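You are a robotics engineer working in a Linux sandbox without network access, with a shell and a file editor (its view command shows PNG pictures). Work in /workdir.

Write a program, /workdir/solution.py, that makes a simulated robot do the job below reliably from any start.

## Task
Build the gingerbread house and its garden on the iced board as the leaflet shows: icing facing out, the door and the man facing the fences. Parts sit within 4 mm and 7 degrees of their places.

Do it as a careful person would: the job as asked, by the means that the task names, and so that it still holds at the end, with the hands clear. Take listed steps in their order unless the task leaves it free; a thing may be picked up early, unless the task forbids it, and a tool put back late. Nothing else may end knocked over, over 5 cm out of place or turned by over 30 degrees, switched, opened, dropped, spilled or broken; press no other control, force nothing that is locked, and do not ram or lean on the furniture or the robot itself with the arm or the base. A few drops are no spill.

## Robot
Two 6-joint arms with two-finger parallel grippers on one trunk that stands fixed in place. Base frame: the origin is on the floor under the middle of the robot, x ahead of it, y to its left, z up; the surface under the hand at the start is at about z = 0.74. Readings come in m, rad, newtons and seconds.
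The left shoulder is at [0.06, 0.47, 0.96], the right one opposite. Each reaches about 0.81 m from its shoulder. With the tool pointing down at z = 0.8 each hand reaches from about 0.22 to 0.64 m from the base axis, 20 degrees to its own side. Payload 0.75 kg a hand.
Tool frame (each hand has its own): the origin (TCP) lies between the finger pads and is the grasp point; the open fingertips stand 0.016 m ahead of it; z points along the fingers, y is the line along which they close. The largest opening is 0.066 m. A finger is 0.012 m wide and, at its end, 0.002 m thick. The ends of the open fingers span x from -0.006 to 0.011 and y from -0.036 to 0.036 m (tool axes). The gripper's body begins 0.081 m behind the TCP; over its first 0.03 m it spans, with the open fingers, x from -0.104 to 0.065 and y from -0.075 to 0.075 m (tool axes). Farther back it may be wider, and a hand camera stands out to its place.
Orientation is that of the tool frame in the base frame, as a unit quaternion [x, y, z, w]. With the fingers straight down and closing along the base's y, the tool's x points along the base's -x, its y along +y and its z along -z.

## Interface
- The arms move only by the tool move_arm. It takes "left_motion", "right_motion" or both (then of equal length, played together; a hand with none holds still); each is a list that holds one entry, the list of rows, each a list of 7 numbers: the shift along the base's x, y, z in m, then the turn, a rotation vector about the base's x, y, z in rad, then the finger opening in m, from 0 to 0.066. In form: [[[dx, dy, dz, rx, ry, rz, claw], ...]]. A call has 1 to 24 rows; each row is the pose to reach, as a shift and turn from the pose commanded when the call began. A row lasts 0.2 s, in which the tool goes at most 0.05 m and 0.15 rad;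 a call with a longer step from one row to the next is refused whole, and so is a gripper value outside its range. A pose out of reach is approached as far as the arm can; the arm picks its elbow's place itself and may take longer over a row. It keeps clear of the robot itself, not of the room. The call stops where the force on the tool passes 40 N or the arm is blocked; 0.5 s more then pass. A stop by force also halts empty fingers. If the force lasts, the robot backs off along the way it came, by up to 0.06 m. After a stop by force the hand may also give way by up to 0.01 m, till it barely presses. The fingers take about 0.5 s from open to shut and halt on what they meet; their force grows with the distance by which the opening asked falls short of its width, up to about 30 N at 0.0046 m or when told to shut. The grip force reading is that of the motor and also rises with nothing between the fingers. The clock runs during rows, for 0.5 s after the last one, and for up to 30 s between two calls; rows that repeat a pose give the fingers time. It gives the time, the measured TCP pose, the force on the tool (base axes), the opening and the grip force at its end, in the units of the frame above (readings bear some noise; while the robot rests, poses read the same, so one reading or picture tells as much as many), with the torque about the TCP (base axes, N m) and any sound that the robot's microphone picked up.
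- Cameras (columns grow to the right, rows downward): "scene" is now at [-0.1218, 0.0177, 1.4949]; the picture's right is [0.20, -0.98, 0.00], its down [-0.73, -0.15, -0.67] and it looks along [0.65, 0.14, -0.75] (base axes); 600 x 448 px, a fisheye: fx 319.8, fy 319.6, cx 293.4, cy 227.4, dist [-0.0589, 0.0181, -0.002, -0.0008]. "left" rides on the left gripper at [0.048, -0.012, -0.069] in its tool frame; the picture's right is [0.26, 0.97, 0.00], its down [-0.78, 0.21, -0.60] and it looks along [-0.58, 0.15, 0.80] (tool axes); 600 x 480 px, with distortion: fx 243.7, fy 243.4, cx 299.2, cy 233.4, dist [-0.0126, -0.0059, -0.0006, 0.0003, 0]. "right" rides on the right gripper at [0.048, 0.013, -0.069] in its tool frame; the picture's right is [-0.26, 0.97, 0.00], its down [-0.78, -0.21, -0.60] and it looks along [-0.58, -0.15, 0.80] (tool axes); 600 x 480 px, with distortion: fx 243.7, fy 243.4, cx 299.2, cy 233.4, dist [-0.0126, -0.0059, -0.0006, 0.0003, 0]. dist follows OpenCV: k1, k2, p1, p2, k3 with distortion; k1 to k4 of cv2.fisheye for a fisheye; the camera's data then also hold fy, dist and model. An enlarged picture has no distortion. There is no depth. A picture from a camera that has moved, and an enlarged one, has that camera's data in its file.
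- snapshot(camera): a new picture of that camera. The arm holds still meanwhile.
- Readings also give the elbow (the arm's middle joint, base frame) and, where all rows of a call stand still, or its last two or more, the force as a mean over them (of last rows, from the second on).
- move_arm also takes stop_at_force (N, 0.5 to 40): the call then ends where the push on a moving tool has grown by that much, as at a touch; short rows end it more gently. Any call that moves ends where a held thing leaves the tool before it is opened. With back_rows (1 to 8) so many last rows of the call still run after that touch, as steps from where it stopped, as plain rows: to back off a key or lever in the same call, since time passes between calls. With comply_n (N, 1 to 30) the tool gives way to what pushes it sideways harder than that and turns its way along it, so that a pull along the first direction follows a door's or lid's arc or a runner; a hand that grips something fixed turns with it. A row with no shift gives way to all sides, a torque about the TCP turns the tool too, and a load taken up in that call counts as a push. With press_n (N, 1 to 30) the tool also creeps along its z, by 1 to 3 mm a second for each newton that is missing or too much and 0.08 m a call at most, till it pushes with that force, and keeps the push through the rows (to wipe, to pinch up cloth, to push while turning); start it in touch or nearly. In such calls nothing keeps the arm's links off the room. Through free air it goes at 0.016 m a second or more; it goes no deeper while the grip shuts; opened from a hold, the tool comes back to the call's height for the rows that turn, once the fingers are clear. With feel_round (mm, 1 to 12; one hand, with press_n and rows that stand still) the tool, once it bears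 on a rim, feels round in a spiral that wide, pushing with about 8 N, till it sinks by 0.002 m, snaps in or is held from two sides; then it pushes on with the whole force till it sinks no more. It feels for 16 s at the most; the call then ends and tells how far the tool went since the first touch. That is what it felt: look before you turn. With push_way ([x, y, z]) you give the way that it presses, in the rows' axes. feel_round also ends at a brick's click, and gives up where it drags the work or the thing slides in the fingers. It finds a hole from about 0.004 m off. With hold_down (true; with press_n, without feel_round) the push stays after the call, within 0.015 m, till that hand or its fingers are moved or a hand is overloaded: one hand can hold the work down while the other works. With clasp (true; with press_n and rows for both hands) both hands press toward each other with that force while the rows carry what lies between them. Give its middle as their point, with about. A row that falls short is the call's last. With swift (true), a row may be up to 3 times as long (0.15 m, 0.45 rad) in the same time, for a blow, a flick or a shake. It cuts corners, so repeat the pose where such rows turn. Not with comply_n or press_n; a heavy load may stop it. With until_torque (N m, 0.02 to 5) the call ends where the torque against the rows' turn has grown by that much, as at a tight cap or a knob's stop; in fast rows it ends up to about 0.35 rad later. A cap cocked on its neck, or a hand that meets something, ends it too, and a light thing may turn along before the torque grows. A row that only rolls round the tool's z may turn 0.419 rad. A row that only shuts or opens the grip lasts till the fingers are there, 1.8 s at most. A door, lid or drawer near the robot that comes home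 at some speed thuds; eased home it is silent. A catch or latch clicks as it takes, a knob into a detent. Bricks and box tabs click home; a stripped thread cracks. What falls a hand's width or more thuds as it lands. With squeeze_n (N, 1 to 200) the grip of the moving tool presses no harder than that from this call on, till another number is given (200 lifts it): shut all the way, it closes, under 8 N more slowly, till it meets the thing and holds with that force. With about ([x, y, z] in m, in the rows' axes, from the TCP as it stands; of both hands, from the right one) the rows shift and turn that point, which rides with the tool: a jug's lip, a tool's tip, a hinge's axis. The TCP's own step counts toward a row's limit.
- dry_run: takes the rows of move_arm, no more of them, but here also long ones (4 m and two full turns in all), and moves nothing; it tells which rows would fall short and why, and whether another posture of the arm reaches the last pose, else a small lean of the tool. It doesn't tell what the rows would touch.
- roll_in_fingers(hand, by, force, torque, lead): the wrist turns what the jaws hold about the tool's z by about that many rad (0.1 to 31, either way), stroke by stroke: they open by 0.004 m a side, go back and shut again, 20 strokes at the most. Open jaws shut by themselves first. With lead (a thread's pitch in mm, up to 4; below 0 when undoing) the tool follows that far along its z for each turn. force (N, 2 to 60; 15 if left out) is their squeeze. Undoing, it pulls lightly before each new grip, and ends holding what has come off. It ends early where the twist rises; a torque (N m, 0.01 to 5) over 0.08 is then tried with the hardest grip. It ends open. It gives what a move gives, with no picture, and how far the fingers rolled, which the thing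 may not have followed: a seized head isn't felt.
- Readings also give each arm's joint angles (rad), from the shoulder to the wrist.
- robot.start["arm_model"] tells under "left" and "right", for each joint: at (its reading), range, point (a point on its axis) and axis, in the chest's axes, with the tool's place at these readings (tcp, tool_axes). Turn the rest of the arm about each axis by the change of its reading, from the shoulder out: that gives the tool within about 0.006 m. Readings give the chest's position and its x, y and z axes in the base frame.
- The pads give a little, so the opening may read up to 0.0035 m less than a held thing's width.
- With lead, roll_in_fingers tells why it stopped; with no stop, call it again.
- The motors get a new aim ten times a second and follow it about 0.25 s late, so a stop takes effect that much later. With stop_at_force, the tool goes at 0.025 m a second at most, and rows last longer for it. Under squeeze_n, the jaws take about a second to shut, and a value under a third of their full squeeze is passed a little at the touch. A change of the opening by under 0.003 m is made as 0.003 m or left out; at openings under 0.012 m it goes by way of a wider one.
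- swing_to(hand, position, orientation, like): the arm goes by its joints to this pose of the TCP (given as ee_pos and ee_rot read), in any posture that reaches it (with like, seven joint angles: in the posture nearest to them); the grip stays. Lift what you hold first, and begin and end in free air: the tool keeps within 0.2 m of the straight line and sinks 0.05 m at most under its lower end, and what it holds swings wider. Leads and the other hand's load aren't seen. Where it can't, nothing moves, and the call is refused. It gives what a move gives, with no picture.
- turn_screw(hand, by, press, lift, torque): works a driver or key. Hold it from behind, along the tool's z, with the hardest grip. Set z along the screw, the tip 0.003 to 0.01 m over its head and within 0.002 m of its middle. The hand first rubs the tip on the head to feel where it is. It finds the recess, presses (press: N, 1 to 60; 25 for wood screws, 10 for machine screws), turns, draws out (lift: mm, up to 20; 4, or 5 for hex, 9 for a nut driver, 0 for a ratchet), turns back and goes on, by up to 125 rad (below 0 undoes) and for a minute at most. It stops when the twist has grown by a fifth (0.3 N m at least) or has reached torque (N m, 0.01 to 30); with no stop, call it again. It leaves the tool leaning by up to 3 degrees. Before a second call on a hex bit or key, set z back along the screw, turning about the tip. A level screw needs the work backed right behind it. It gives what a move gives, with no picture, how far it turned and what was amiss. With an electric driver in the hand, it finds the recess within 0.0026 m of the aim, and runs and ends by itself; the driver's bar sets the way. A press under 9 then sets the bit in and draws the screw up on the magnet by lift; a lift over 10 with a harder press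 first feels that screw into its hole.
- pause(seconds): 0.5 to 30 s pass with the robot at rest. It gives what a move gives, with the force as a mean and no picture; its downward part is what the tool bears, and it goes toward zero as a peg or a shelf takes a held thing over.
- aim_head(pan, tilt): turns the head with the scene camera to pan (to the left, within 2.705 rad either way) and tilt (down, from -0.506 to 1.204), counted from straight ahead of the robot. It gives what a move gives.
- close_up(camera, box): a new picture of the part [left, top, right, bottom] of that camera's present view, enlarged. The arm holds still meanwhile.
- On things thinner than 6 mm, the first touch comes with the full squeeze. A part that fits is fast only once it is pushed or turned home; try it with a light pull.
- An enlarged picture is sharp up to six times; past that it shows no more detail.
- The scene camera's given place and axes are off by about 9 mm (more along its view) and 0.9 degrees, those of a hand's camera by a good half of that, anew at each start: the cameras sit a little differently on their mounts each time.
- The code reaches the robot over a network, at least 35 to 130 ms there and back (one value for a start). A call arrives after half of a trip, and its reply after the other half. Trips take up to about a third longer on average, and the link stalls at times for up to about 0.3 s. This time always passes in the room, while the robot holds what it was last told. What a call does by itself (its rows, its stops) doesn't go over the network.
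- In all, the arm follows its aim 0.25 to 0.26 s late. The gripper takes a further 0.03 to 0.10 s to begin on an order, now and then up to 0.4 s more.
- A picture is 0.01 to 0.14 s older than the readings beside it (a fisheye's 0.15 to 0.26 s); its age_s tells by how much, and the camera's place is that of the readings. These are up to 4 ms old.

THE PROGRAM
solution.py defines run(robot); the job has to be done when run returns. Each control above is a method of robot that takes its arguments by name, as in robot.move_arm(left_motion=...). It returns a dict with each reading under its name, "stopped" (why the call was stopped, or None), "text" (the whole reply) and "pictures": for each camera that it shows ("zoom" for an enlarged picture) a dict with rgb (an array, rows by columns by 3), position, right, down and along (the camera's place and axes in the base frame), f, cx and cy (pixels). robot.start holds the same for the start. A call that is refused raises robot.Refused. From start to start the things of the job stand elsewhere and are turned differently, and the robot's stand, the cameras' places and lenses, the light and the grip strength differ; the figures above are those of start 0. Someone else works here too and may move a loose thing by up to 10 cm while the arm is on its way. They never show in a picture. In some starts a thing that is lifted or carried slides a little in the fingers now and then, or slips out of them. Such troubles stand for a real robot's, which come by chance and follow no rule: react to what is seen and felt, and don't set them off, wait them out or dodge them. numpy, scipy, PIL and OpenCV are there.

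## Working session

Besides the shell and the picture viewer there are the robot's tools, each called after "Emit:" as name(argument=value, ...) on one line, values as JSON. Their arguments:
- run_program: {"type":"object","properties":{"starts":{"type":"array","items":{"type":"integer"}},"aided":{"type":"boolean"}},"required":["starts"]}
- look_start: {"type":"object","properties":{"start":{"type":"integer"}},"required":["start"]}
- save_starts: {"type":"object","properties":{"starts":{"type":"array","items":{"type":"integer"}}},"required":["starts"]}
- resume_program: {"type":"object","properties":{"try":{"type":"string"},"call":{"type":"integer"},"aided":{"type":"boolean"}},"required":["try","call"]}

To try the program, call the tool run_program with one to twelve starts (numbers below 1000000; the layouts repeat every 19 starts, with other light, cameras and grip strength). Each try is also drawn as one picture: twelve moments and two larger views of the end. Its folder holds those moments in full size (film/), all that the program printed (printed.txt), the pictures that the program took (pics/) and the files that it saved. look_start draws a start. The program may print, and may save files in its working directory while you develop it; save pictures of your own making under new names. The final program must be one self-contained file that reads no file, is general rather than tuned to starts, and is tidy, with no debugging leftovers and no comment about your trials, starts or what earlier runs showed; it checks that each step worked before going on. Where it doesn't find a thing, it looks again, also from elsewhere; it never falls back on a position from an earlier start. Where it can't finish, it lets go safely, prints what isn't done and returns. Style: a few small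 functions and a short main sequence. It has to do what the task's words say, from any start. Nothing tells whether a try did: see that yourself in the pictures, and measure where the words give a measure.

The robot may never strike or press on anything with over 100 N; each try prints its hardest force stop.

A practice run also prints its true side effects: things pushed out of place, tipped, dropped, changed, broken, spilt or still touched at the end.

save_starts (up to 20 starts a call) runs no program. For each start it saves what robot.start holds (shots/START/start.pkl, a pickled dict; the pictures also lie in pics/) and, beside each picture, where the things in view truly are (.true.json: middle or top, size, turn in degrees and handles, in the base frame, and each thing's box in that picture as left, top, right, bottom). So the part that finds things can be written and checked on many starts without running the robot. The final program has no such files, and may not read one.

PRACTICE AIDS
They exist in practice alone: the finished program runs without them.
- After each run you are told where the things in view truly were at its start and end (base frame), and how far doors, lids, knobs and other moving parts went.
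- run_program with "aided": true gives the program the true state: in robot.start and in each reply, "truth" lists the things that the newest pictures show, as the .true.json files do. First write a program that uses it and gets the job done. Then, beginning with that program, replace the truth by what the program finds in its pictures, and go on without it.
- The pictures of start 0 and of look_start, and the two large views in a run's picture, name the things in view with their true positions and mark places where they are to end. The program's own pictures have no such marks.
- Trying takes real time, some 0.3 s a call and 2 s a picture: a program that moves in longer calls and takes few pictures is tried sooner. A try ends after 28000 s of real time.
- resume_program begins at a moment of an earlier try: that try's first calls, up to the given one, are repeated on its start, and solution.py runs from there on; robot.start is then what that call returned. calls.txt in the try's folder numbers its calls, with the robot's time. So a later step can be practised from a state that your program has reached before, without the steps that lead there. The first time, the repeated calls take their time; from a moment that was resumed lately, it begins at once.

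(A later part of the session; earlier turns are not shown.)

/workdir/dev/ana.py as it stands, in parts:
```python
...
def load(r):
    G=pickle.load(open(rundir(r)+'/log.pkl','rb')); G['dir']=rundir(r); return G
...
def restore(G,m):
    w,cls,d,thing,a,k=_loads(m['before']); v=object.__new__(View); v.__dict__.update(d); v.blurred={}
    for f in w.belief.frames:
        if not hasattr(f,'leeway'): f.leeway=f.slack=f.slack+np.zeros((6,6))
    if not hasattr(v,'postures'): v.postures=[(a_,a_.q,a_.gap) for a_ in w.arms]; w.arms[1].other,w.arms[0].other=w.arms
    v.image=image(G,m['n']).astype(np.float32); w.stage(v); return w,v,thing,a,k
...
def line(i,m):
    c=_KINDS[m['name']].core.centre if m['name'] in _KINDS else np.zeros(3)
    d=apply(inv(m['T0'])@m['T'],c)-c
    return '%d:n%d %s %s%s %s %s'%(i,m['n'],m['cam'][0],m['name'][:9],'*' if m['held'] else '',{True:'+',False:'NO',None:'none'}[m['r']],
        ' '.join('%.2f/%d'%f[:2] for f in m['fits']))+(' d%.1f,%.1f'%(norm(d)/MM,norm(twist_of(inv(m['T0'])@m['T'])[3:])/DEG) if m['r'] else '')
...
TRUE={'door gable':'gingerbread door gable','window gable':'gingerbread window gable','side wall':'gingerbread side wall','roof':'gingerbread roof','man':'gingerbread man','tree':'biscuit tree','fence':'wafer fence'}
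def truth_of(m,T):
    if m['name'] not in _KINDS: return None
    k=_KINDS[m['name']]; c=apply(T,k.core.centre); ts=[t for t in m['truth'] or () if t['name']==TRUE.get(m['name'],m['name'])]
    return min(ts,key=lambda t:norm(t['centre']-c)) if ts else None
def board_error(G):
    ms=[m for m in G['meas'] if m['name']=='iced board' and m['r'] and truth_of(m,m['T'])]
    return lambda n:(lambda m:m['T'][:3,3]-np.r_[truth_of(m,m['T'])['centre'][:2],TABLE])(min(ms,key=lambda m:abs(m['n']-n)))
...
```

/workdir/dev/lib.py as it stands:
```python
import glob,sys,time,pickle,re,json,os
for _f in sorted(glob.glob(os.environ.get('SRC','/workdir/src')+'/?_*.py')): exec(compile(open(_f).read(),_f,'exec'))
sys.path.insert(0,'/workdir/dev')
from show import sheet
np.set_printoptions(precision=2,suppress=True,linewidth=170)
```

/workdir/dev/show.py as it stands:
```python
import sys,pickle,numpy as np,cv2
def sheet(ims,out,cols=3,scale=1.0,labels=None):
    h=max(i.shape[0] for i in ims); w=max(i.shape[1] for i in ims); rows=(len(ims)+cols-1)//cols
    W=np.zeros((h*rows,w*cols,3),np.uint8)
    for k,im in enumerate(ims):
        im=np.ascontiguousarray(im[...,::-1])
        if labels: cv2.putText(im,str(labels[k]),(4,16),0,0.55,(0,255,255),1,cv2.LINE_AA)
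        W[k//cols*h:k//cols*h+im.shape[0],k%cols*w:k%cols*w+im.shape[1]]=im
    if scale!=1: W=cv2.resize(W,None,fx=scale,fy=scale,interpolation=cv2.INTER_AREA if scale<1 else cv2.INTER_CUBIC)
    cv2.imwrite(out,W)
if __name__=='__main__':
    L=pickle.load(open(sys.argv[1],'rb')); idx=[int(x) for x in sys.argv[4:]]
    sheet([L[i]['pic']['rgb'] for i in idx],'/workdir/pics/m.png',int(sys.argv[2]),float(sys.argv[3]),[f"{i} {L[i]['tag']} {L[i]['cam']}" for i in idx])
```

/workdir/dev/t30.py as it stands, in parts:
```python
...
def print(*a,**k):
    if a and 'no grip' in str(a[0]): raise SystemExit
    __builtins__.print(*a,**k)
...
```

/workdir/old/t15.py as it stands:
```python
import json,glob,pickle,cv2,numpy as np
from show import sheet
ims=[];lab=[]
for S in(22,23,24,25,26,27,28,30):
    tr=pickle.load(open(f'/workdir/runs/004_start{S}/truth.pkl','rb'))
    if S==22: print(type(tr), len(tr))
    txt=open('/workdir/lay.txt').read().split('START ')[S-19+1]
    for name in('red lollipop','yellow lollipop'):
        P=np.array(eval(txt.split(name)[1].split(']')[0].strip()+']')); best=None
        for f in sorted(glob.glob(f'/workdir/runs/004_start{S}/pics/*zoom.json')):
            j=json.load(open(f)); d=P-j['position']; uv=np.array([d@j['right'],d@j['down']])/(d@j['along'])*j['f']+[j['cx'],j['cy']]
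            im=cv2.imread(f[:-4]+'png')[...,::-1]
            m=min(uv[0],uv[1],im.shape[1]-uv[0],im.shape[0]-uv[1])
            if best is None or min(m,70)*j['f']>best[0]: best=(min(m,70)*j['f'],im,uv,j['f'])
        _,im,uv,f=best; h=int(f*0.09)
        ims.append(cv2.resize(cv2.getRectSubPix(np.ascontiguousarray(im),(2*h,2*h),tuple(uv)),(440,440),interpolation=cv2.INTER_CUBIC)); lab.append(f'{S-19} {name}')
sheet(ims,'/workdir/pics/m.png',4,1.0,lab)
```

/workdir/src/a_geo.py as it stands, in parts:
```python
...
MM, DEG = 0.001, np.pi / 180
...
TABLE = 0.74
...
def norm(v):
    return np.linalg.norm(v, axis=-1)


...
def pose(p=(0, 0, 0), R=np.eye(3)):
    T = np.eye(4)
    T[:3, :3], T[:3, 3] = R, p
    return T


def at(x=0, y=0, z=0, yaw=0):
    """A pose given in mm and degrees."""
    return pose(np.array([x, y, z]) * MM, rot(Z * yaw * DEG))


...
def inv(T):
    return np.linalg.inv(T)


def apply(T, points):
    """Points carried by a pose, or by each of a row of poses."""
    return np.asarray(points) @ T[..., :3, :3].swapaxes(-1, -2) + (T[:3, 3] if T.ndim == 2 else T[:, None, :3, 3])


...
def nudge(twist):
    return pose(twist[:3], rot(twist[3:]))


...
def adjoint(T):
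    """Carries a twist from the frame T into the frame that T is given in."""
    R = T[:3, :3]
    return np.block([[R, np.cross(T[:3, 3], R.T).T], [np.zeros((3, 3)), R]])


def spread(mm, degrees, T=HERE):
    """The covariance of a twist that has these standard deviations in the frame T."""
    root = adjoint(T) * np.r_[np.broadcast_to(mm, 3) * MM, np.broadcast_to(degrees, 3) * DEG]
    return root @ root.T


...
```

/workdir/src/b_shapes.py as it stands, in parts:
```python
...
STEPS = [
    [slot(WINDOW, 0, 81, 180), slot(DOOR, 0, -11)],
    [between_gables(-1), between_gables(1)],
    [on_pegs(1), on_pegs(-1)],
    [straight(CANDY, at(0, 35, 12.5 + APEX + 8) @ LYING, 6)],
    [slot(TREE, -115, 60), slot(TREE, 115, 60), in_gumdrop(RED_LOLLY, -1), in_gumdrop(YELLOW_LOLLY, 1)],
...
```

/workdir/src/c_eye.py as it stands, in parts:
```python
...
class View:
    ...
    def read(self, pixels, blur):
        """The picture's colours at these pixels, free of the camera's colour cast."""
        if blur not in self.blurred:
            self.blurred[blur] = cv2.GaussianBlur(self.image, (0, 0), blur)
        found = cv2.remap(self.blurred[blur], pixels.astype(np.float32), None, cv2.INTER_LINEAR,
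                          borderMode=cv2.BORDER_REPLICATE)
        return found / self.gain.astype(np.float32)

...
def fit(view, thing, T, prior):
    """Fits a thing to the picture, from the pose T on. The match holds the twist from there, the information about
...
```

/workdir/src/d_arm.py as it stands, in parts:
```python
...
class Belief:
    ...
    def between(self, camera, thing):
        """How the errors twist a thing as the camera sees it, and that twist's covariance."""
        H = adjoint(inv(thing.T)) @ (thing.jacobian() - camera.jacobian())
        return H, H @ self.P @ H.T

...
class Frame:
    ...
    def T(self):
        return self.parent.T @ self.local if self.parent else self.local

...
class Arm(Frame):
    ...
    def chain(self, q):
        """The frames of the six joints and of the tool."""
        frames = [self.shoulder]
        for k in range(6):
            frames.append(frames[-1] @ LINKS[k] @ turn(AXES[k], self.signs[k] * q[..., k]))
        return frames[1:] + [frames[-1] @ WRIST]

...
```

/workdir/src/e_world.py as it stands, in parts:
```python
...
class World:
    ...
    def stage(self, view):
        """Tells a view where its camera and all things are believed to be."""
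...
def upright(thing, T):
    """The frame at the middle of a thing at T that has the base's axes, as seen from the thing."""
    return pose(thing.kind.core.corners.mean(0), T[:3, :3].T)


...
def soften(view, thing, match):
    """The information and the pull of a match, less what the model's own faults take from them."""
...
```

```bash
cd /workdir; export SRC=/workdir/old/src_4; timeout 200 python dev/t32.py roof 14:62 14:65 14:68 14:51 14:57 14:59 14:80 14:37 14:50 14:85;  timeout 100 python dev/ana.py 14:62 see 3 0.9 365r 377r 373r 385r 369r 381r
```

```text
2 310 left roof  
2 348 right roof (-1.8  0.0 16.4 t45|-0.1  0.3 16.1) (-1.1  0.0  5.8 t44| 0.3  0.1  4.6) (-0.4  1.0  0.9 t45| 0.8  0.7 -0.2) 
2 385 left roof ( 0.4  0.0 15.0 t44|-0.5 -0.6 14.0) (-1.0  3.0  8.0 t49|-1.9  1.9  7.0) FAIL
2 408 left roof (-0.3  0.0 15.7 t44|-0.7 -0.3 14.5) ( 0.4  0.0  6.5 t45|-0.1  0.4  5.0) ( 1.1  1.0  1.6 t45|-0.1  1.2 -0.4) 
5 514 left roof (-0.4 -3.0 13.6 t45| 1.0 -0.3 12.3) (-1.1 -6.0 11.5 t45| 0.7 -3.2 10.4) (-1.1 -7.0 11.5 t45| 0.3 -4.4 10.2) FAIL
5 544 left roof ( 0.3 -5.0 14.3 t44| 2.1 -2.6 13.2) (-2.5 -4.0  8.7 t40| 0.0 -1.5  7.4) FAIL
5 565 left roof (-1.8 -3.0 16.4 t44| 0.2 -0.3 15.0) (-2.5 -5.0  8.7 t40| 0.0 -2.4  7.1) FAIL
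5 621 left roof ( 0.3 -1.0 12.9 t45| 1.7  0.2 12.7) (-0.4 -2.0  5.1 t45| 0.6 -0.6  4.2) (-0.4 -2.0  0.9 t45| 0.3 -1.2  0.2) 
5 655 left roof ( 0.4 -0.0 16.4 t43|-0.5  0.5 15.6) ( 0.4 -1.0  6.5 t44| 0.1 -0.4  5.6) ( 1.1 -0.0  1.6 t45|-0.1  0.1  0.4) 
8 354 left roof  
8 392 right roof (-0.4 -1.0 15.0 t44| 0.8 -0.9 14.2) (-1.1  1.0  7.3 t41|-0.7 -0.0  7.3) FAIL
8 413 right roof (-0.4  2.0 15.0 t44|-0.7  0.4 14.9) (-0.4  5.0  6.5 t49| 0.5  2.3  7.2) FAIL
8 432 right roof (-1.1  2.0 12.9 t44|-1.0  0.4 13.4) (-1.1  0.0  3.0 t45| 0.3 -1.9  2.8) (-0.4  4.0 -0.5 t45|-0.4  2.2 -0.9) 
8 466 left roof (-1.0  2.0 15.0 t45|-2.1  2.3 13.3) ( 0.4  3.0  6.5 t45|-0.4  3.2  5.5) ( 1.1  3.0  1.6 t45| 0.2  3.4 -0.2) 
1 459 left roof  
1 495 right roof ( 0.3  0.0 14.3 t44| 0.7 -0.2 14.3) (-0.4  1.0  6.5 t42|-0.6  0.9  7.3) FAIL
1 516 right roof (-2.5  1.0 17.2 t44|-0.5  1.2 15.4) (-1.8  1.0  6.5 t45| 0.2  0.4  5.3) (-1.8  1.0  0.9 t45| 0.3  0.2 -0.8) 
1 550 left roof (-0.3  3.0 15.7 t44|-0.9  3.0 15.1) (-0.3  5.0  8.7 t47|-0.6  5.0  8.0) FAIL
1 572 left roof ( 1.1  1.0 15.7 t44| 0.2  0.2 14.8) FAIL
1 591 left roof ( 1.1  1.0 17.2 t44| 0.3  0.7 16.1) (-0.3  3.0  7.3 t47|-1.0  3.3  7.4) FAIL
1 613 left roof (-1.7  2.0 17.2 t44|-2.2  2.3 16.0) ( 1.1  1.0  5.8 t45| 0.3  1.2  3.7) ( 1.1  2.0  1.6 t45| 0.4  1.2 -0.6) 
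7 458 left roof  
7 497 right roof (-1.8  0.0 15.0 t45| 0.3 -0.4 14.0) (-0.4 -1.0  5.1 t45| 1.0 -0.4  4.4) (-0.4  0.0  0.9 t45| 0.7  0.0 -0.6) 
7 532 left roof (-1.0  0.0 16.4 t47|-0.6  0.2 15.4) (-0.3  1.0  4.4 t46|-0.7  0.8  3.0) ( 0.4  0.0  2.3 t44|-0.4  0.8  0.2) 
9 321 right roof ( 1.7 -2.0 14.3 t43| 4.4 -1.6 13.9) (-1.1  0.0  5.8 t44| 0.1 -0.3  5.2) ( 0.3  0.0  1.6 t45| 1.3 -0.7  0.2) 
9 357 left roof (-1.0  0.0 16.4 t44|-0.9  0.2 15.4) (-0.3 -1.0  7.3 t45|-0.2 -0.8  5.7) (-0.3  0.0  1.6 t45| 0.1 -0.6  0.3) 
0 274 left roof  
0 311 right roof (-1.8 -2.0 16.4 t45|-0.5 -1.3 15.8) (-1.1  0.0  5.8 t45| 0.0 -0.3  4.4) (-1.1  2.0  1.6 t45| 0.1  1.4 -0.1) 
0 349 left roof ( 1.1  0.0 17.2 t45| 0.5 -0.3 16.0) ( 1.1  0.0  5.8 t45| 0.3  0.3  5.6) ( 0.4  1.0  0.9 t45|-0.0  0.5 -0.4) 
7 393 left roof  
7 434 right roof (-1.1 -2.0 15.7 t44| 0.4 -0.5 15.0) (-1.1 -1.0  5.8 t44| 0.3  0.3  5.0) (-1.1  2.0  0.2 t45| 1.0  2.6 -0.9) 
7 475 left roof ( 0.4 -0.0 15.0 t43| 0.0  0.7 14.0) (-0.3 -0.0  7.3 t44|-0.1  0.6  6.2) ( 0.4  1.0  0.9 t45|-0.1  1.9 -0.4) 
0 310 left roof  
0 346 right roof (-1.1 -0.0 15.7 t43| 0.2  1.3 14.9) (-1.1 -0.0  5.8 t44|-0.3  0.5  5.4) (-1.8 -0.0  0.9 t45|-0.1  0.8  0.1) 
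0 382 left roof ( 2.5  2.0 17.2 t46| 2.4  2.0 16.2) (-1.0 -0.0  6.5 t47|-1.2  0.8  5.8) ( 0.4  1.0  0.9 t45| 0.6  1.4  0.0) 
5 324 left roof  
5 364 right roof (-1.8 -0.0 16.4 t44|-0.1  0.5 15.2) (-1.1 -1.0  7.3 t44| 0.5 -0.5  5.3) (-1.1  1.0  1.6 t44|-0.4  1.6 -0.1) 
5 399 left roof (-1.0 -0.0 15.0 t44|-1.1  0.6 13.9) ( 1.1 -1.0  7.3 t44| 1.4 -0.8  6.8) ( 0.4 -0.0  0.9 t45| 1.2 -0.3  0.3) 
```

View /workdir/pics/m.png

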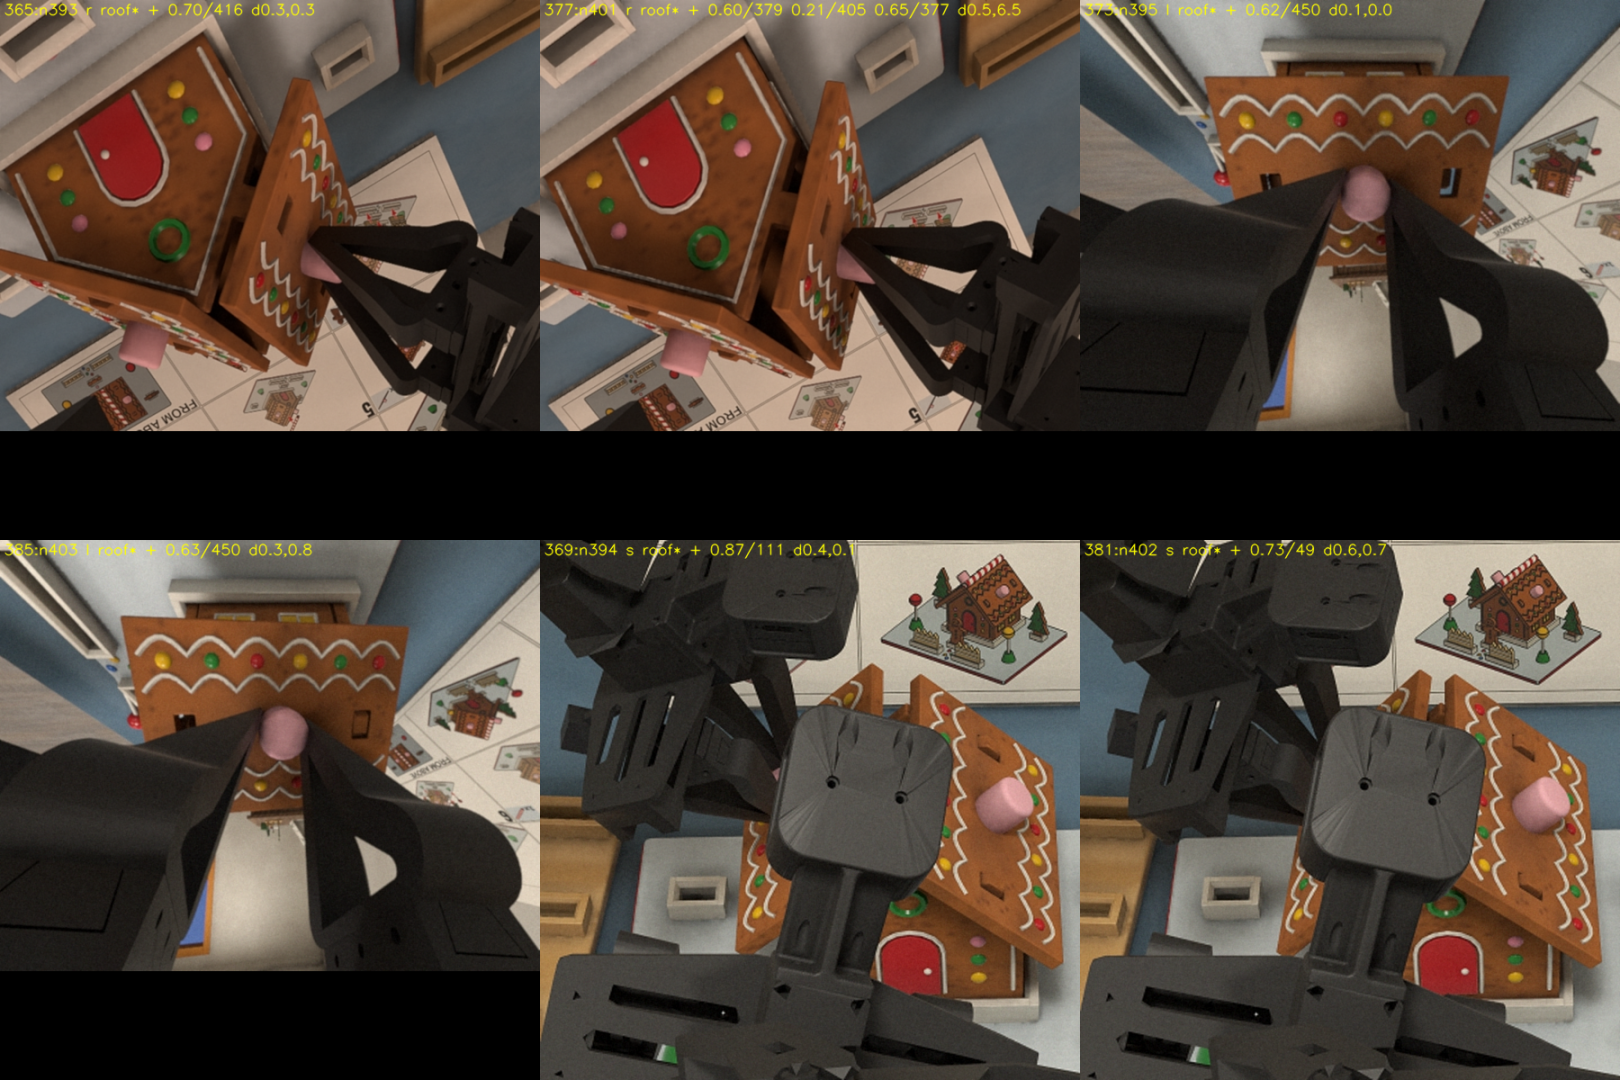

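```bash
cd /workdir; ls dev; ls runs/014_start68; cat dev/t15.py | head -30; cat dev/t23.py | head -30
```

```text
ana.py
arm12.pkl
arm13.pkl
arm4.pkl
arm8.pkl
ba.py
base0.py
build.py
devlib.py
e1.py
e2.py
fing.pkl
keep.py
lib.py
loc_14_37.pkl
loc_14_50.pkl
loc_14_51.pkl
loc_14_52.pkl
loc_14_57.pkl
loc_14_59.pkl
loc_14_62.pkl
loc_14_64.pkl
loc_14_65.pkl
loc_14_68.pkl
loc_14_80.pkl
loc_14_85.pkl
lolly.pkl
mock.py
models0.py
p1_geo.py
p2_solid.py
p4_eye.py
rect.py
reg.py
reg2.py
show.py
t1.py
t10.py
t11.py
t12.py
t13.py
t14.py
t15.py
t16.py
t17.py
t18.py
t19.py
t2.py
t20.py
t21.py
t22.py
t23.py
t24.py
t25.py
t26.py
t27.py
t28.py
t29.py
t3.py
t30.py
t31.py
t32.py
t33.py
t34.py
t35.py
t36.py
t37.py
t38.py
t39.py
t4.py
t40.py
t41.py
t42.py
t43.py
t44.py
t45.py
t5.py
t6.py
t7.py
t8.py
t9.py
wrap.py
x1.py
x2.py
x3.py
x4.py
calls.txt
film
film.png
log.pkl
pics
printed.txt
solution.py
__name__="x"; exec(open("/workdir/dev/ana.py").read())
G=load(sys.argv[1]); n0,n1=int(sys.argv[2]),int(sys.argv[3])
ck=max(n for n in G['cks'] if n<=n0); R=Replay(G,ck); w=_loads(G['cks'][ck][1],R); print(ck,G['cks'][ck][0])
_drive=Arm.drive
def drive(s,path,pause,touching=False):
    q0,T0,a0=s.q.copy(),s.hand.T.copy(),s.aim.copy(); T=s.true_chain(np.array(path[-1]))[-1]@s.hand.local
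    _drive(s,path,pause,touching)
    if R.n>=n0: print(R.n,s.name[0],'plan',((path[-1]-q0)/DEG).round(2),'way',s.way.astype(int),'err',((s.q-path[-1])/DEG).round(2),'mm',(step_between(T0,T)[:3]/MM).round(1),(step_between(T,s.hand.T)[:3]/MM).round(1),'lag0',((a0-s.rest(q0)[0])/DEG).round(1))
    if R.n>=n1: raise SystemExit
Arm.drive=drive
kind=_KINDS[G['cks'][ck][0][5:]]; P=[p for p in itertools.chain(*STEPS) if p.kind is kind]
place=P[int(sys.argv[4]) if len(sys.argv)>4 else 0]; part=next((a.load for a in w.arms if a.load),None)
step,*a=plan(w,part,place); step(w,*a)
__name__="x"; exec(open("/workdir/dev/ana.py").read())
G=load(sys.argv[1]); lo,hi=int(sys.argv[2]),int(sys.argv[3]); name=sys.argv[4]; side=sys.argv[5]
for n,f,kw,o in G['calls']:
    if lo<=n<=hi:
        if 'time' in o: print(n,np.array(o[side+'_ee_pos'])*1000,'F',o[side+'_wrist_force'],'gap %.1f'%(o[side+'_finger_gap']*1000),o[side+'_gripper_force'],'rows',len(kw.get(side+'_motion',[[]])[0]),(np.array(kw.get(side+'_motion',[[[0]*3]])[0][-1][:3])*1000).round(1))
        else:
            for m in G['meas']:
                if m['n']==n and name in m['name']:
                    t=truth_of(m,m['T']); print('   ',n,m['cam'],'true',t['centre'],t['yaw'],t['tilt'],'belief',apply(m['T'],_KINDS[m['name']].core.centre).round(4)*1000,'board',m['board'][:3,3]*1000)
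```

```bash
cd /workdir; export SRC=/workdir/old/src_4; timeout 100 python dev/ana.py 14:65 tr2 505 740 | cut -c1-140
```

```text
233:n506 l ro+0.6/450 e(-0.3 0.8 0.6) y-121/-121 t0/0
234:n508 l ro+0.6/450 e(-0.2 0.7 0.5) y-121/-121 t0/0
235:n513 s ro*+0.6/450 e(-1.0 0.7 -0.0) y-120/-120 t2/0
236:n514 l ro*+0.6/450 e(-0.4 -1.3 -0.1) y-120/-120 t1/0
#514 put_down left roof
240:n518 s ic+0.8/233 do+0.9/450 wi_0.0/0 ro*+0.7/146 e(4.3 0.2 0.2) y-88/-90 t45/45
244:n519 l ic+0.7/67 do_0.7/29 wi+0.8/183 ro*+0.5/373 e(3.5 -0.3 -0.6) y-89/-90 t45/45
248:n524 r ic+0.7/321 do+0.9/450 wi_0.0/10 ro*+0.8/450 e(2.3 -0.1 -1.9) y-90/-90 t45/45
252:n525 s ic+0.8/245 do+0.9/450 wi_0.0/0 ro*+0.6/122 e(2.3 0.4 -2.1) y-90/-90 t45/45
256:n526 l ic+1.0/124 doNO0.4/116 wi+0.9/188 ro*NO0.5/381 e(2.9 0.1 -2.0) y-90/-90 t45/45
260:n532 r ic+0.8/333 do+0.9/450 wi_0.0/10 ro*+0.9/450 e(2.4 -0.1 -2.0) y-90/-89 t45/45
264:n533 s ic+0.8/249 do+0.9/450 wi_0.0/0 ro*+0.7/108 e(2.5 0.2 -2.0) y-90/-89 t45/45
268:n534 l ic+1.0/126 do+0.6/135 wi+0.9/187 ro*+0.6/377 e(2.9 -0.4 -2.1) y-90/-89 t45/45
272:n536 r ic+0.8/331 do+0.9/450 wi_0.0/13 ro*+0.8/450 e(2.6 0.1 -2.0) y-90/-89 t45/45
276:n537 s ic+0.8/248 do+0.9/450 wi_0.0/0 ro*+0.7/101 e(2.6 0.3 -2.0) y-90/-89 t45/45
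280:n538 l ic+1.0/122 do+0.7/145 wi+0.9/184 ro*+0.5/376 e(2.7 -0.0 -1.9) y-90/-89 t45/45
#540 !! the roof goes askew
#544 put_down left roof
284:n546 s ic+0.8/215 do+0.9/450 wi_0.0/0 ro*+0.7/139 e(3.7 -0.3 -1.3) y-88/-89 t45/45
288:n547 l ic+0.7/60 do+0.5/82 wi+0.9/213 ro*+0.6/388 e(3.0 -1.0 -0.9) y-89/-89 t46/45
292:n552 r ic+0.9/222 do+0.9/450 wi+0.9/152 ro*+0.5/362 e(2.7 -0.8 -1.2) y-90/-90 t45/44
296:n553 s ic+0.8/238 do+0.9/450 wi_0.0/0 ro*+0.7/129 e(2.1 -0.4 -2.3) y-90/-90 t45/44
300:n554 l ic+0.7/116 do+0.6/193 wi+0.9/202 ro*NO0.5/383 e(2.6 -0.4 -2.1) y-90/-90 t45/44
304:n558 r ic+0.9/213 do+0.8/450 wi+0.9/148 ro*+0.7/337 e(3.1 -0.7 -2.5) y-91/-90 t40/40
308:n559 s ic+0.8/243 do+0.9/450 wi_0.0/0 ro*+0.7/108 e(3.1 -0.6 -2.5) y-91/-90 t40/40
312:n560 l ic+1.0/112 do+0.7/35 wi+0.8/179 ro*+0.6/361 e(2.7 -0.8 -2.7) y-90/-90 t41/40
#562 !! the roof goes askew
#565 put_down left roof
316:n567 s ic+0.8/214 do+0.9/450 wi_0.0/0 ro*+0.6/174 e(3.5 -0.9 -0.9) y-88/-89 t45/44
320:n568 l ic+1.0/54 do_0.0/7 wi+0.9/160 ro*+0.5/383 e(3.1 -1.1 -1.6) y-89/-89 t45/44
324:n572 r ic+0.9/215 do+0.9/450 wi+0.9/147 ro*+0.6/371 e(2.8 -0.4 -2.7) y-90/-89 t45/44
328:n573 s ic+0.9/246 do+0.9/450 wi_0.0/0 ro*+0.7/159 e(2.7 -0.2 -2.7) y-90/-89 t45/44
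332:n574 l ic+1.0/117 do_0.1/21 wi+0.9/179 ro*+0.5/371 e(2.8 -0.3 -2.5) y-90/-89 t45/44
336:n579 r ic+0.9/213 do+0.8/450 wi+0.9/149 ro*+0.7/369 e(3.0 0.2 -2.1) y-90/-88 t41/41
340:n580 s ic+0.8/237 do+0.8/450 wi_0.0/0 ro*+0.8/135 e(2.9 -0.5 -3.2) y-89/-88 t40/40
344:n581 l ic+1.0/110 do_0.8/24 wi+0.9/169 ro*+0.6/374 e(2.7 -0.6 -2.9) y-89/-88 t40/40
#582 !! the left arm can't reach
#585 hand_over left roof
345:n588 s ro*+0.6/429 e(-0.1 0.2 -0.1) y-147/-147 t24/24
346:n589 l ro*+0.6/450 e(-0.3 0.1 0.1) y-147/-147 t23/24
348:n592 r fi+0.5/75 ro*+0.8/302 e(-0.4 -0.3 -0.2) y-147/-147 t24/24
350:n594 r fi_1.0/20 ro*+0.8/341 e(-0.4 -0.2 0.4) y-147/-147 t24/24
351:n603 s ro*+0.7/450 e(-0.5 -0.7 0.7) y-147/-147 t25/24
352:n604 r ro*+0.8/188 e(-0.8 -0.8 1.0) y-147/-147 t25/24
#604 hand_over right roof
353:n606 s ro*+0.8/450 e(-0.5 -1.3 0.3) y-136/-135 t12/12
354:n607 r ro*+0.9/178 e(-0.6 -1.3 0.3) y-135/-135 t12/12
356:n610 l fiNO0.2/70 ro*+0.6/443 e(-0.7 -0.4 -0.2) y-135/-135 t12/12
358:n612 l fi_0.3/41 ro*+1.0/450 e(-0.6 -1.2 -0.3) y-135/-135 t12/12
359:n620 s ro*+0.7/450 e(-0.2 -1.0 2.1) y-135/-135 t12/12
360:n621 l ro*+0.9/273 e(0.3 -1.0 0.2) y-135/-135 t12/12
#621 put_down left roof
364:n624 s ic+0.9/211 do+0.9/450 wi+0.9/55 ro*+0.7/299 e(1.4 -0.4 -1.0) y-90/-90 t45/45
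368:n625 l ic+0.9/274 do+0.7/88 wi+0.8/191 ro*+0.9/359 e(1.2 -0.5 -0.7) y-90/-90 t45/45
372:n628 r ic+0.9/330 do+0.9/450 wi+0.8/146 ro*+0.6/321 e(1.4 -0.7 -1.3) y-91/-90 t45/45
376:n629 s ic+0.8/114 do+0.9/450 wi_0.0/14 ro*+0.7/290 e(1.3 -0.8 -1.3) y-91/-90 t45/45
380:n630 l ic+0.8/193 do+0.8/201 wi+0.9/162 ro*+0.9/336 e(1.3 -0.7 -1.2) y-91/-90 t45/45
384:n633 r ic+0.9/311 do+0.9/450 wi+0.8/127 ro*+0.6/326 e(1.2 -0.1 -1.5) y-90/-90 t45/45
388:n634 s ic+0.9/126 do+0.9/450 wi_0.0/5 ro*+0.8/253 e(1.3 -0.1 -1.5) y-90/-89 t45/45
392:n635 l ic+0.6/86 do+0.7/134 wi+0.8/162 ro*+0.9/321 e(1.5 0.0 -1.4) y-90/-89 t45/45
396:n637 r ic+0.9/319 do+0.9/450 wi+0.8/124 ro*+0.7/284 e(0.9 -0.2 -1.2) y-90/-89 t45/45
400:n638 s ic+0.9/134 do+0.9/450 wi_0.0/1 ro*+0.8/255 e(0.8 -0.0 -1.3) y-90/-90 t45/45
404:n639 l ic+0.6/68 do+0.8/58 wi+1.0/71 ro*+0.9/241 e(0.9 -0.0 -1.0) y-90/-89 t45/45
406:n643 l ic+0.8/255 ro+0.7/413 e(1.2 0.2 -0.7) y-90/-90 t45/45
#643 pick_up left roof
407:n647 l ro+0.9/450 e(1.4 1.3 0.4) y13/13 t0/0
408:n649 l ro+0.9/450 e(1.4 1.4 0.3) y13/13 t0/0
409:n654 s ro*+0.8/450 e(1.3 0.5 -1.1) y13/13 t1/0
410:n655 l ro*+0.7/450 e(0.5 0.7 -1.2) y13/13 t1/0
#655 put_down left roof
414:n658 s ic+0.8/206 do+0.9/450 wi+0.9/46 ro*+0.7/410 e(0.5 -0.2 -0.7) y90/90 t45/44
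418:n659 l ic+0.8/265 do_0.0/7 wi_0.0/0 ro*+0.6/450 e(0.6 -0.2 -0.9) y90/90 t45/44
422:n663 r ic+1.0/96 do+0.6/154 wi+0.8/85 ro*+0.8/450 e(1.2 -0.8 -1.4) y90/90 t45/43
426:n664 s ic+0.9/254 do+0.9/450 wi_0.9/22 ro*+0.7/399 e(0.3 -0.7 -1.4) y90/90 t45/43
430:n665 l ic+0.8/203 do_0.0/12 wi_0.0/0 ro*+0.7/450 e(0.4 0.1 -1.3) y90/90 t45/43
434:n669 r ic+1.0/100 do+0.6/125 wi+0.6/60 ro*+0.6/376 e(0.6 -0.5 -0.7) y90/90 t45/44
438:n670 s ic+0.9/257 do+0.9/428 wi_0.7/20 ro*+0.7/450 e(0.5 -0.5 -0.8) y90/90 t45/44
442:n671 l ic+0.7/150 do_0.3/21 wi_0.0/12 ro*+0.7/400 e(0.6 -0.5 -0.9) y90/90 t45/44
446:n673 r ic+1.0/119 do+0.7/39 wi_0.9/22 ro*NO0.5/348 e(1.4 -1.0 -1.7) y90/90 t45/44
450:n674 s ic+0.9/255 do+0.9/414 wi_0.0/14 ro*+0.7/450 e(1.3 -1.1 -1.8) y90/90 t45/44
454:n675 l ic+0.6/161 do+0.8/30 wi_0.8/21 ro*+0.8/393 e(0.1 -0.0 -1.7) y90/90 t45/45
456:n679 l ic+0.6/244 ro+0.9/450 e(-0.3 -1.0 -1.4) y90/90 t45/45
457:n683 s ic+0.9/427 e(0.0 -0.0 -0.7) y-90/-90 t0/0
458:n684 s si_0.0/0 e(2.1 -0.7 -1.1) y-0/0 t0/0
459:n685 s si_0.0/0 e(1.4 -0.1 -1.1) y180/180 t0/0
460:n686 s do+0.9/403 e(0.8 -0.2 -1.6) y-90/-90 t0/0
461:n687 s wi_0.8/18 e(2.0 -0.3 -0.1) y89/90 t5/0
462:n688 s ro+0.8/415 e(1.0 0.6 -1.1) y-90/-90 t45/45
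463:n689 s ro+0.8/450 e(-0.1 -1.2 -1.4) y90/90 t45/45
#689 pick_up right candy stick
465:n691 r ca+0.8/196 ca+0.9/241 e(1.5 -2.5 0.2) y-128/-128 t90/90
467:n693 r ca+0.7/186 ca+0.9/251 e(1.5 -2.6 0.1) y-128/-128 t90/90
468:n698 s ca*+0.8/169 e(1.1 -2.3 -1.5) y-128/-128 t91/90
469:n699 r ca*+0.8/248 e(1.3 -2.4 -1.5) y-128/-128 t90/90
#699 put_down right candy stick
473:n703 s ic+0.7/160 do+0.9/249 wi_0.0/0 ca*_0.0/0 e(0.0 -1.2 -2.3) y90/90 t90/90
477:n704 r ic+0.9/206 do_0.0/0 wi_0.5/24 ca*+0.8/261 e(0.0 -1.2 -2.0) y90/90 t90/90
481:n707 l ic_0.0/4 do_0.0/14 wi_0.5/32 ca*+0.8/188 e(0.5 -1.6 -2.0) y90/90 t90/90
485:n708 s ic+0.8/160 do+0.9/162 wi_0.0/0 ca*_0.0/0 e(0.5 -1.6 -2.0) y90/90 t90/90
489:n709 r ic+0.8/181 do_0.0/0 wi_0.6/28 ca*+0.9/238 e(0.3 -1.5 -2.1) y90/90 t89/90
493:n711 l ic_0.0/4 do_0.9/23 wi_0.4/28 ca*+0.9/191 e(0.7 -1.1 -2.1) y90/90 t90/90
497:n712 s ic+0.8/147 do+0.9/163 wi_0.0/0 ca*_0.0/0 e(0.7 -1.1 -2.1) y90/90 t90/90
501:n713 r ic+0.8/172 do_0.0/0 wi_0.6/24 ca*+0.9/235 e(0.8 -1.1 -2.0) y90/90 t90/90
505:n715 l ic_0.0/4 do_0.8/20 wi_0.7/25 ca*+0.9/195 e(-0.0 -0.7 -2.0) y90/90 t90/89
509:n716 s ic+0.8/140 do+0.9/165 wi_0.0/0 ca*_0.0/0 e(0.0 -0.7 -2.0) y90/90 t90/89
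513:n717 r ic+0.8/171 do_0.0/0 wi_0.5/22 ca*+0.9/236 e(0.0 -0.6 -2.0) y90/90 t90/89
515:n721 r ic+0.8/265 ca+1.0/236 e(-0.6 -1.2 0.1) y90/90 t90/90
516:n725 s ic+0.9/426 e(0.0 -0.0 -0.7) y-90/-90 t0/0
517:n726 s si_0.0/0 e(2.0 -0.7 -1.1) y-0/0 t0/0
518:n727 s si_0.0/0 e(1.4 -0.1 -1.1) y180/180 t0/0
519:n728 s do+0.9/396 e(0.8 -1.3 -1.5) y-90/-90 t0/0
520:n729 s wi_0.9/18 e(3.4 -0.0 -0.8) y89/90 t8/0
521:n730 s ca+1.0/256 e(-0.5 -1.0 0.3) y90/90 t89/90
522:n731 s ro+0.8/421 e(-0.1 -0.3 -1.1) y-90/-90 t45/45
523:n732 s ro+0.8/450 e(-0.1 -1.1 -1.1) y90/90 t45/45
#732 !! no grip gets the window gable to its place
524:n733 s ic+0.9/427 e(0.0 -0.0 -0.7) y-90/-90 t0/0
525:n734 s wi_0.9/18 e(3.4 -0.0 -0.8) y89/90 t8/0
526:n736 l wiNO0.5/122 e(1.0 0.4 -1.7) y90/90 t1/0
527:n737 l wi+0.5/70 e(0.8 0.7 -1.7) y90/90 t0/0
528:n739 s ic+0.9/426 e(0.0 -0.0 -0.7) y-90/-90 t0/0
529:n740 s si_0.0/0 e(2.0 -0.7 -1.1) y-0/0 t0/0
```

```bash
cd /workdir; cat > dev/t46.py <<'E'
# last known true offsets of the parts from their places
import sys
__name__='x'
exec(open('/workdir/dev/ana.py').read())
P=list(itertools.chain(*STEPS))
for R in sys.argv[1:]:
    G=load(R); ts=[c[3]['truth'] for c in G['calls'] if c[3].get('truth')]
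    b=next(x for t in ts[::-1] for x in t if x['name']=='iced board'); B=pose([*b['centre'][:2],TABLE])@at(yaw=b['yaw'])
    out=[]
    for p in P:
        c=apply(B@p.local,p.kind.core.centre)
        x=next((x for t in ts[::-1] for x in t if x['name']==TRUE.get(p.kind.name,p.kind.name) and norm(x['centre']-c)<0.02),None)
        if x is None: out.append(p.kind.name[:2]+' -'); continue
        e=B[:3,:3].T@(x['centre']-c)/MM; t0=np.degrees(np.arccos((B@p.local)[2,2]))
        out.append('%s %.0f,%.0f,%.0f t%.0f'%(p.kind.name[:2],*e,abs(x['tilt']-t0)))
    print(R,' | '.join(out).replace('-0','0'))
E
export SRC=/workdir/old/src_4; timeout 200 python dev/t46.py 14:62 14:65 14:68 14:51 14:57 14:59 14:80 14:37 14:50 14:85; timeout 100 python dev/ana.py 14:65 see 3 0.9 244 256 248 252 236 434
```

```text
14:62 wi 0,0,1 t0 | do 0,-1,1 t0 | si 0,0,1 t0 | si -1,0,1 t0 | ro 1,0,1 t0 | ro -1,0,1 t0 | ca 0,1,0 t0 | tr 0,-1,0 t0 | tr 0,0,0 t0 | re 0,0,1 t0 | ye 0,1,1 t3 | ma 0,0,1 t0 | fe -1,-1,1 t0 | fe -1,0,1 t0
14:65 wi 0,0,1 t0 | do -1,-1,1 t0 | si 0,-1,1 t0 | si -1,-1,1 t0 | ro 0,0,1 t0 | ro -1,0,1 t0 | ca -1,0,0 t0 | tr 0,0,0 t0 | tr 0,-1,0 t0 | re 1,-1,1 t3 | ye - | ma - | fe - | fe -
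14:68 wi 0,1,1 t0 | do -1,-1,1 t0 | si 0,2,1 t0 | si -2,2,1 t0 | ro 0,1,1 t0 | ro -1,1,1 t0 | ca -1,3,0 t0 | tr 0,1,0 t0 | tr 0,0,0 t0 | re 0,-1,1 t4 | ye -1,0,1 t0 | ma -1,0,1 t0 | fe 0,1,1 t0 | fe -1,1,2 t0
14:51 wi 0,0,1 t0 | do 0,0,1 t1 | si 0,1,1 t0 | si -1,1,1 t0 | ro 1,1,1 t0 | ro -1,1,1 t0 | ca 0,1,0 t0 | tr 0,0,0 t0 | tr -1,1,0 t0 | re -1,-1,1 t3 | ye - | ma - | fe - | fe -
14:57 wi 0,0,1 t0 | do 0,-1,1 t0 | si 0,0,1 t0 | si 0,0,1 t0 | ro 0,0,1 t0 | ro -1,1,1 t0 | ca 0,2,0 t0 | tr 0,0,0 t0 | tr -1,0,0 t0 | re -1,0,1 t2 | ye 0,0,1 t0 | ma -1,0,1 t0 | fe 0,-1,1 t0 | fe -1,0,2 t0
14:59 wi 0,0,1 t0 | do 0,-1,1 t0 | si 1,-1,1 t0 | si 0,0,1 t0 | ro 1,0,1 t0 | ro -1,0,1 t0 | ca 0,0,0 t0 | tr 1,0,0 t0 | tr 0,1,0 t0 | re 0,2,1 t3 | ye -1,0,1 t3 | ma 0,0,1 t0 | fe 1,0,1 t0 | fe 1,0,2 t0
14:80 wi 0,1,1 t0 | do 1,0,1 t0 | si 1,2,1 t0 | si 0,1,1 t0 | ro 1,0,1 t0 | ro 0,1,1 t0 | ca 0,3,0 t0 | tr 1,1,0 t0 | tr 0,1,0 t0 | re 0,0,1 t0 | ye 0,1,1 t0 | ma 0,1,1 t0 | fe 1,0,1 t0 | fe 1,1,2 t0
14:37 wi 0,0,1 t0 | do 0,-1,1 t0 | si 0,0,1 t0 | si -1,1,1 t0 | ro 1,1,1 t0 | ro -1,0,1 t0 | ca 0,1,0 t0 | tr 0,-1,0 t0 | tr 0,0,0 t0 | re -1,-1,1 t1 | ye - | ma - | fe - | fe -
14:50 wi 0,1,1 t0 | do 0,-1,1 t0 | si 0,0,1 t0 | si 0,1,1 t0 | ro 0,1,1 t0 | ro -1,0,1 t0 | ca 0,0,0 t0 | tr 0,-1,0 t0 | tr 0,0,0 t0 | re 1,-1,1 t3 | ye -1,0,1 t1 | ma 0,0,1 t0 | fe 0,1,1 t0 | fe 0,0,1 t0
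14:85 wi 1,1,1 t0 | do 1,-1,1 t0 | si 1,0,1 t0 | si -1,0,1 t0 | ro 1,1,1 t0 | ro 0,0,1 t0 | ca 1,0,0 t0 | tr 1,0,0 t0 | tr 0,1,0 t0 | re 0,0,1 t0 | ye 0,2,1 t3 | ma 0,0,1 t0 | fe 0,1,1 t0 | fe 0,0,1 t0
```

View /workdir/pics/m.png

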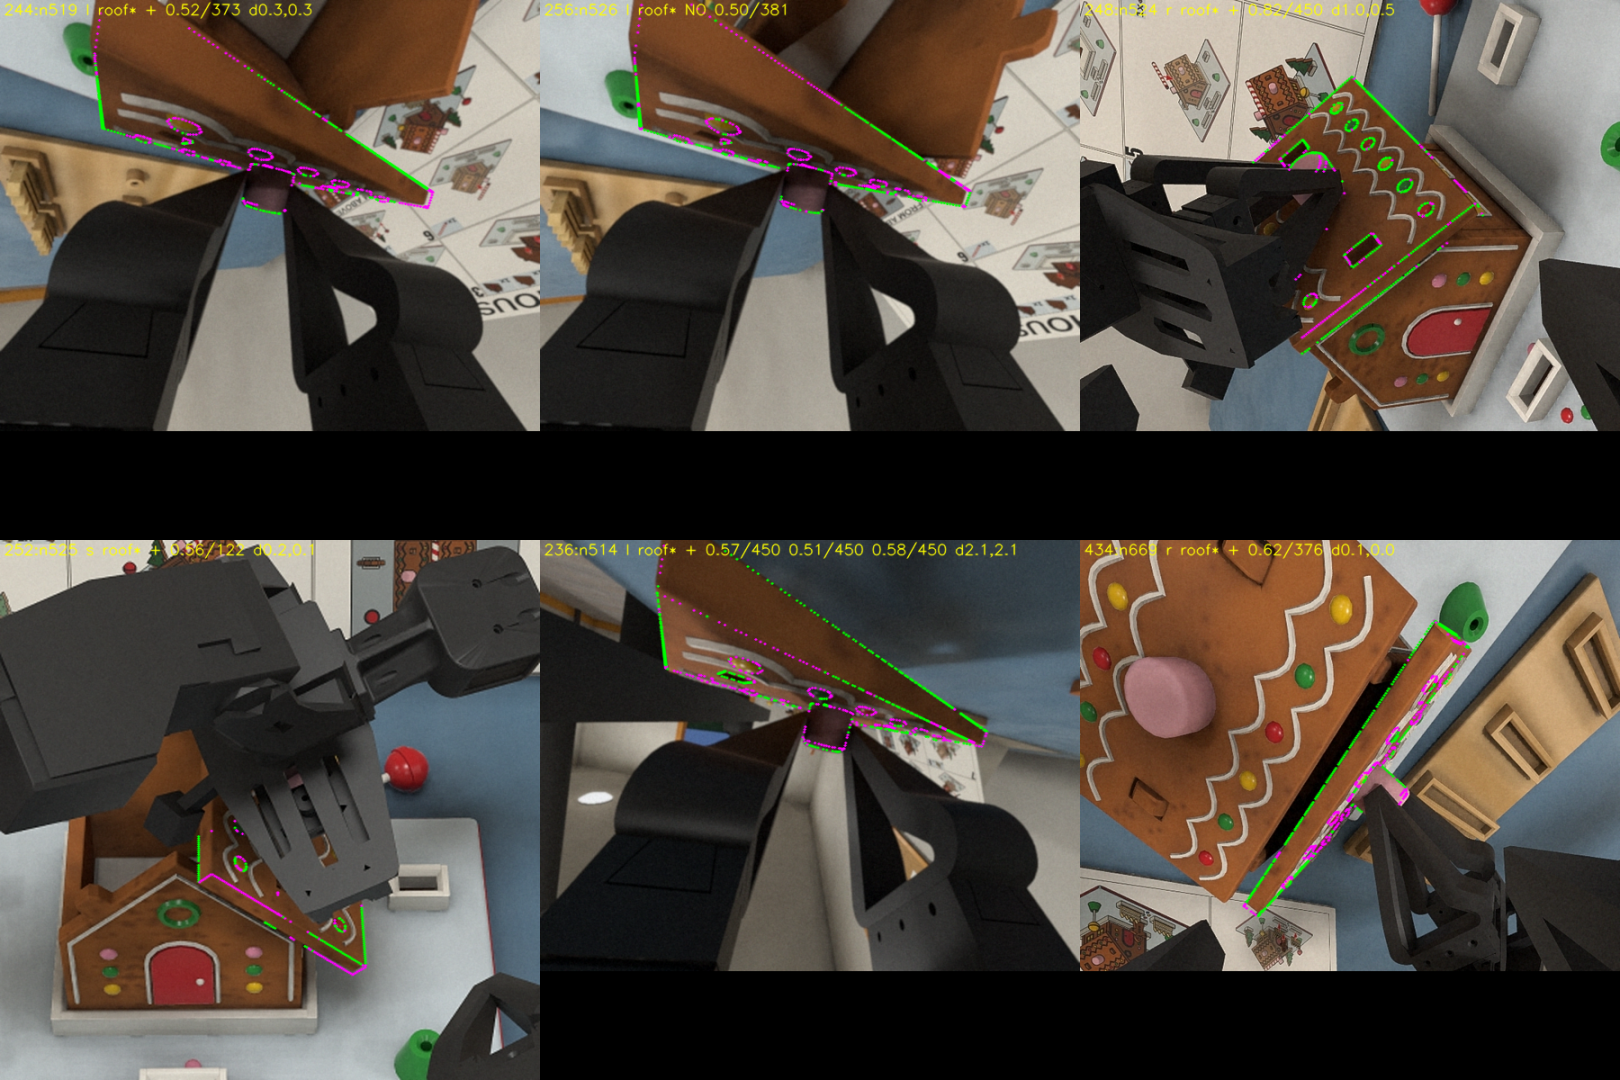

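```bash
cd /workdir; cat > dev/t47.py <<'E'
# what each picture alone says of a held part, relative to the board
import sys
__name__='x'
exec(open('/workdir/dev/ana.py').read())
G=load(sys.argv[1]); be=board_error(G)
for i in map(int,sys.argv[2:]):
    m=G['meas'][i]; w,v,t,a,k=restore(G,m); tr=truth_of(m,m['T']); c=t.kind.core.centre
    H,doubt=w.belief.between(v.camera,t)
    err=lambda T:((apply(T,c)-tr['centre']-be(m['n']))/MM).round(1)
    mid=upright(t,t.T); sd=lambda C:(np.sqrt(np.diag(adjoint(inv(mid))@C@adjoint(inv(mid)).T))/np.r_[[MM]*3,[DEG]*3]).round(2)
    print(line(i,m),'before',err(m['T0']),'after',err(m['T']),'doubt',sd(doubt))
    T0=t.T
    for name,T in ('belief',T0),('truth',pose(-err(T0)*MM)@T0):
        w.stage(v); f=fit(v,t,T,spread(1.5,1.5,mid)); I,p=soften(v,t,f)
        print('   from',name,'share %.2f/%d'%(f.share,f.count),err(T@nudge(f.twist)),'sd',sd(inv(I+inv(spread(20,20,mid)))))
E
export SRC=/workdir/old/src_4; timeout 200 python dev/t47.py 14:65 235 236 240 244 248 252 256 260
```

```text
235:n513 s roof* + 0.60/450 0.60/450 d0.2,2.3 before [-0.8  0.7  0.1] after [-1.   0.7 -0. ] doubt [1.24 1.55 1.69 2.04 1.29 1.27]
   from belief share 0.63/450 [-0.6  0.6 -0.2] sd [6.37 5.21 8.61 1.28 1.17 0.86]
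   from truth share 0.56/450 [-0.1  0.3 -0.2] sd [6.61 5.17 9.08 1.56 1.23 0.8 ]
236:n514 l roof* + 0.57/450 0.51/450 0.58/450 d2.1,2.1 before [-1.   0.7 -0. ] after [-0.4 -1.3 -0.1] doubt [0.41 0.79 0.87 0.98 0.74 0.67]
   from belief share 0.47/450 [ 1.9 -0.3  0.6] sd [1.92 2.79 0.93 1.58 1.2  1.03]
   from truth share 0.59/450 [ 0.1 -2.6 -0.1] sd [1.3  1.88 0.74 1.24 0.98 0.88]
240:n518 s roof* + 0.70/140 0.67/146 d2.9,1.0 before [ 1.8 -0.5 -1.2] after [4.3 0.2 0.2] doubt [1.64 1.73 1.44 1.04 0.86 0.73]
   from belief share 0.72/137 [4.1 0.7 0.3] sd [11.    2.99 15.75  1.54  3.25  2.92]
   from truth share 0.68/142 [2.7 1.  1.9] sd [11.28  2.92 15.8   1.66  3.12  2.75]
244:n519 l roof* + 0.52/373 d0.3,0.3 before [ 3.3 -0.2 -0.5] after [ 3.5 -0.3 -0.6] doubt [0.39 0.44 0.68 0.51 0.58 0.46]
   from belief share 0.55/375 [ 3.2  0.4 -0.7] sd [0.55 1.81 3.1  1.5  0.94 0.55]
   from truth share 0.53/372 [ 3.1  0.4 -1.2] sd [0.56 1.88 3.33 1.49 1.02 0.53]
248:n524 r roof* + 0.82/450 d1.0,0.5 before [ 2.9 -0.5 -1.3] after [ 2.3 -0.1 -1.9] doubt [1.09 1.14 1.12 0.57 0.57 0.51]
   from belief share 0.78/450 [ 2.5  0.1 -1.7] sd [4.77 2.35 2.98 1.58 0.84 0.9 ]
   from truth share 0.81/450 [ 0.1 -0.6 -0.6] sd [5.18 2.61 3.24 1.31 0.83 0.87]
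252:n525 s roof* + 0.56/122 d0.2,0.1 before [ 2.5  0.3 -2. ] after [ 2.3  0.4 -2.1] doubt [0.8  0.56 0.72 0.42 0.37 0.37]
   from belief share 0.70/144 [ 2.5  1.1 -2.2] sd [10.04  2.47 14.66  1.47  2.91  2.68]
   from truth share 0.65/125 [0.7 1.  0.3] sd [10.24  2.14 14.74  1.34  2.73  2.3 ]
256:n526 l roof* NO 0.50/381 before [ 2.9  0.1 -2. ] after [ 2.9  0.1 -2. ] doubt [0.26 0.28 0.47 0.33 0.36 0.29]
   from belief share 0.50/383 [ 3.  -0.6 -3.5] sd [0.92 0.88 1.57 1.16 1.47 0.65]
   from truth share 0.51/381 [ 1.6 -0.  -2. ] sd [1.38 1.   1.82 1.07 1.77 0.79]
260:n532 r roof* + 0.86/450 d0.3,0.2 before [ 2.5 -0.3 -1.8] after [ 2.4 -0.1 -2. ] doubt [0.71 0.49 0.57 0.4  0.34 0.31]
   from belief share 0.84/450 [ 2.3  0.  -2.1] sd [4.42 2.28 2.78 1.32 0.69 0.78]
   from truth share 0.83/450 [ 0.3 -0.9 -0.7] sd [4.63 2.41 2.98 1.51 0.75 0.8 ]
```

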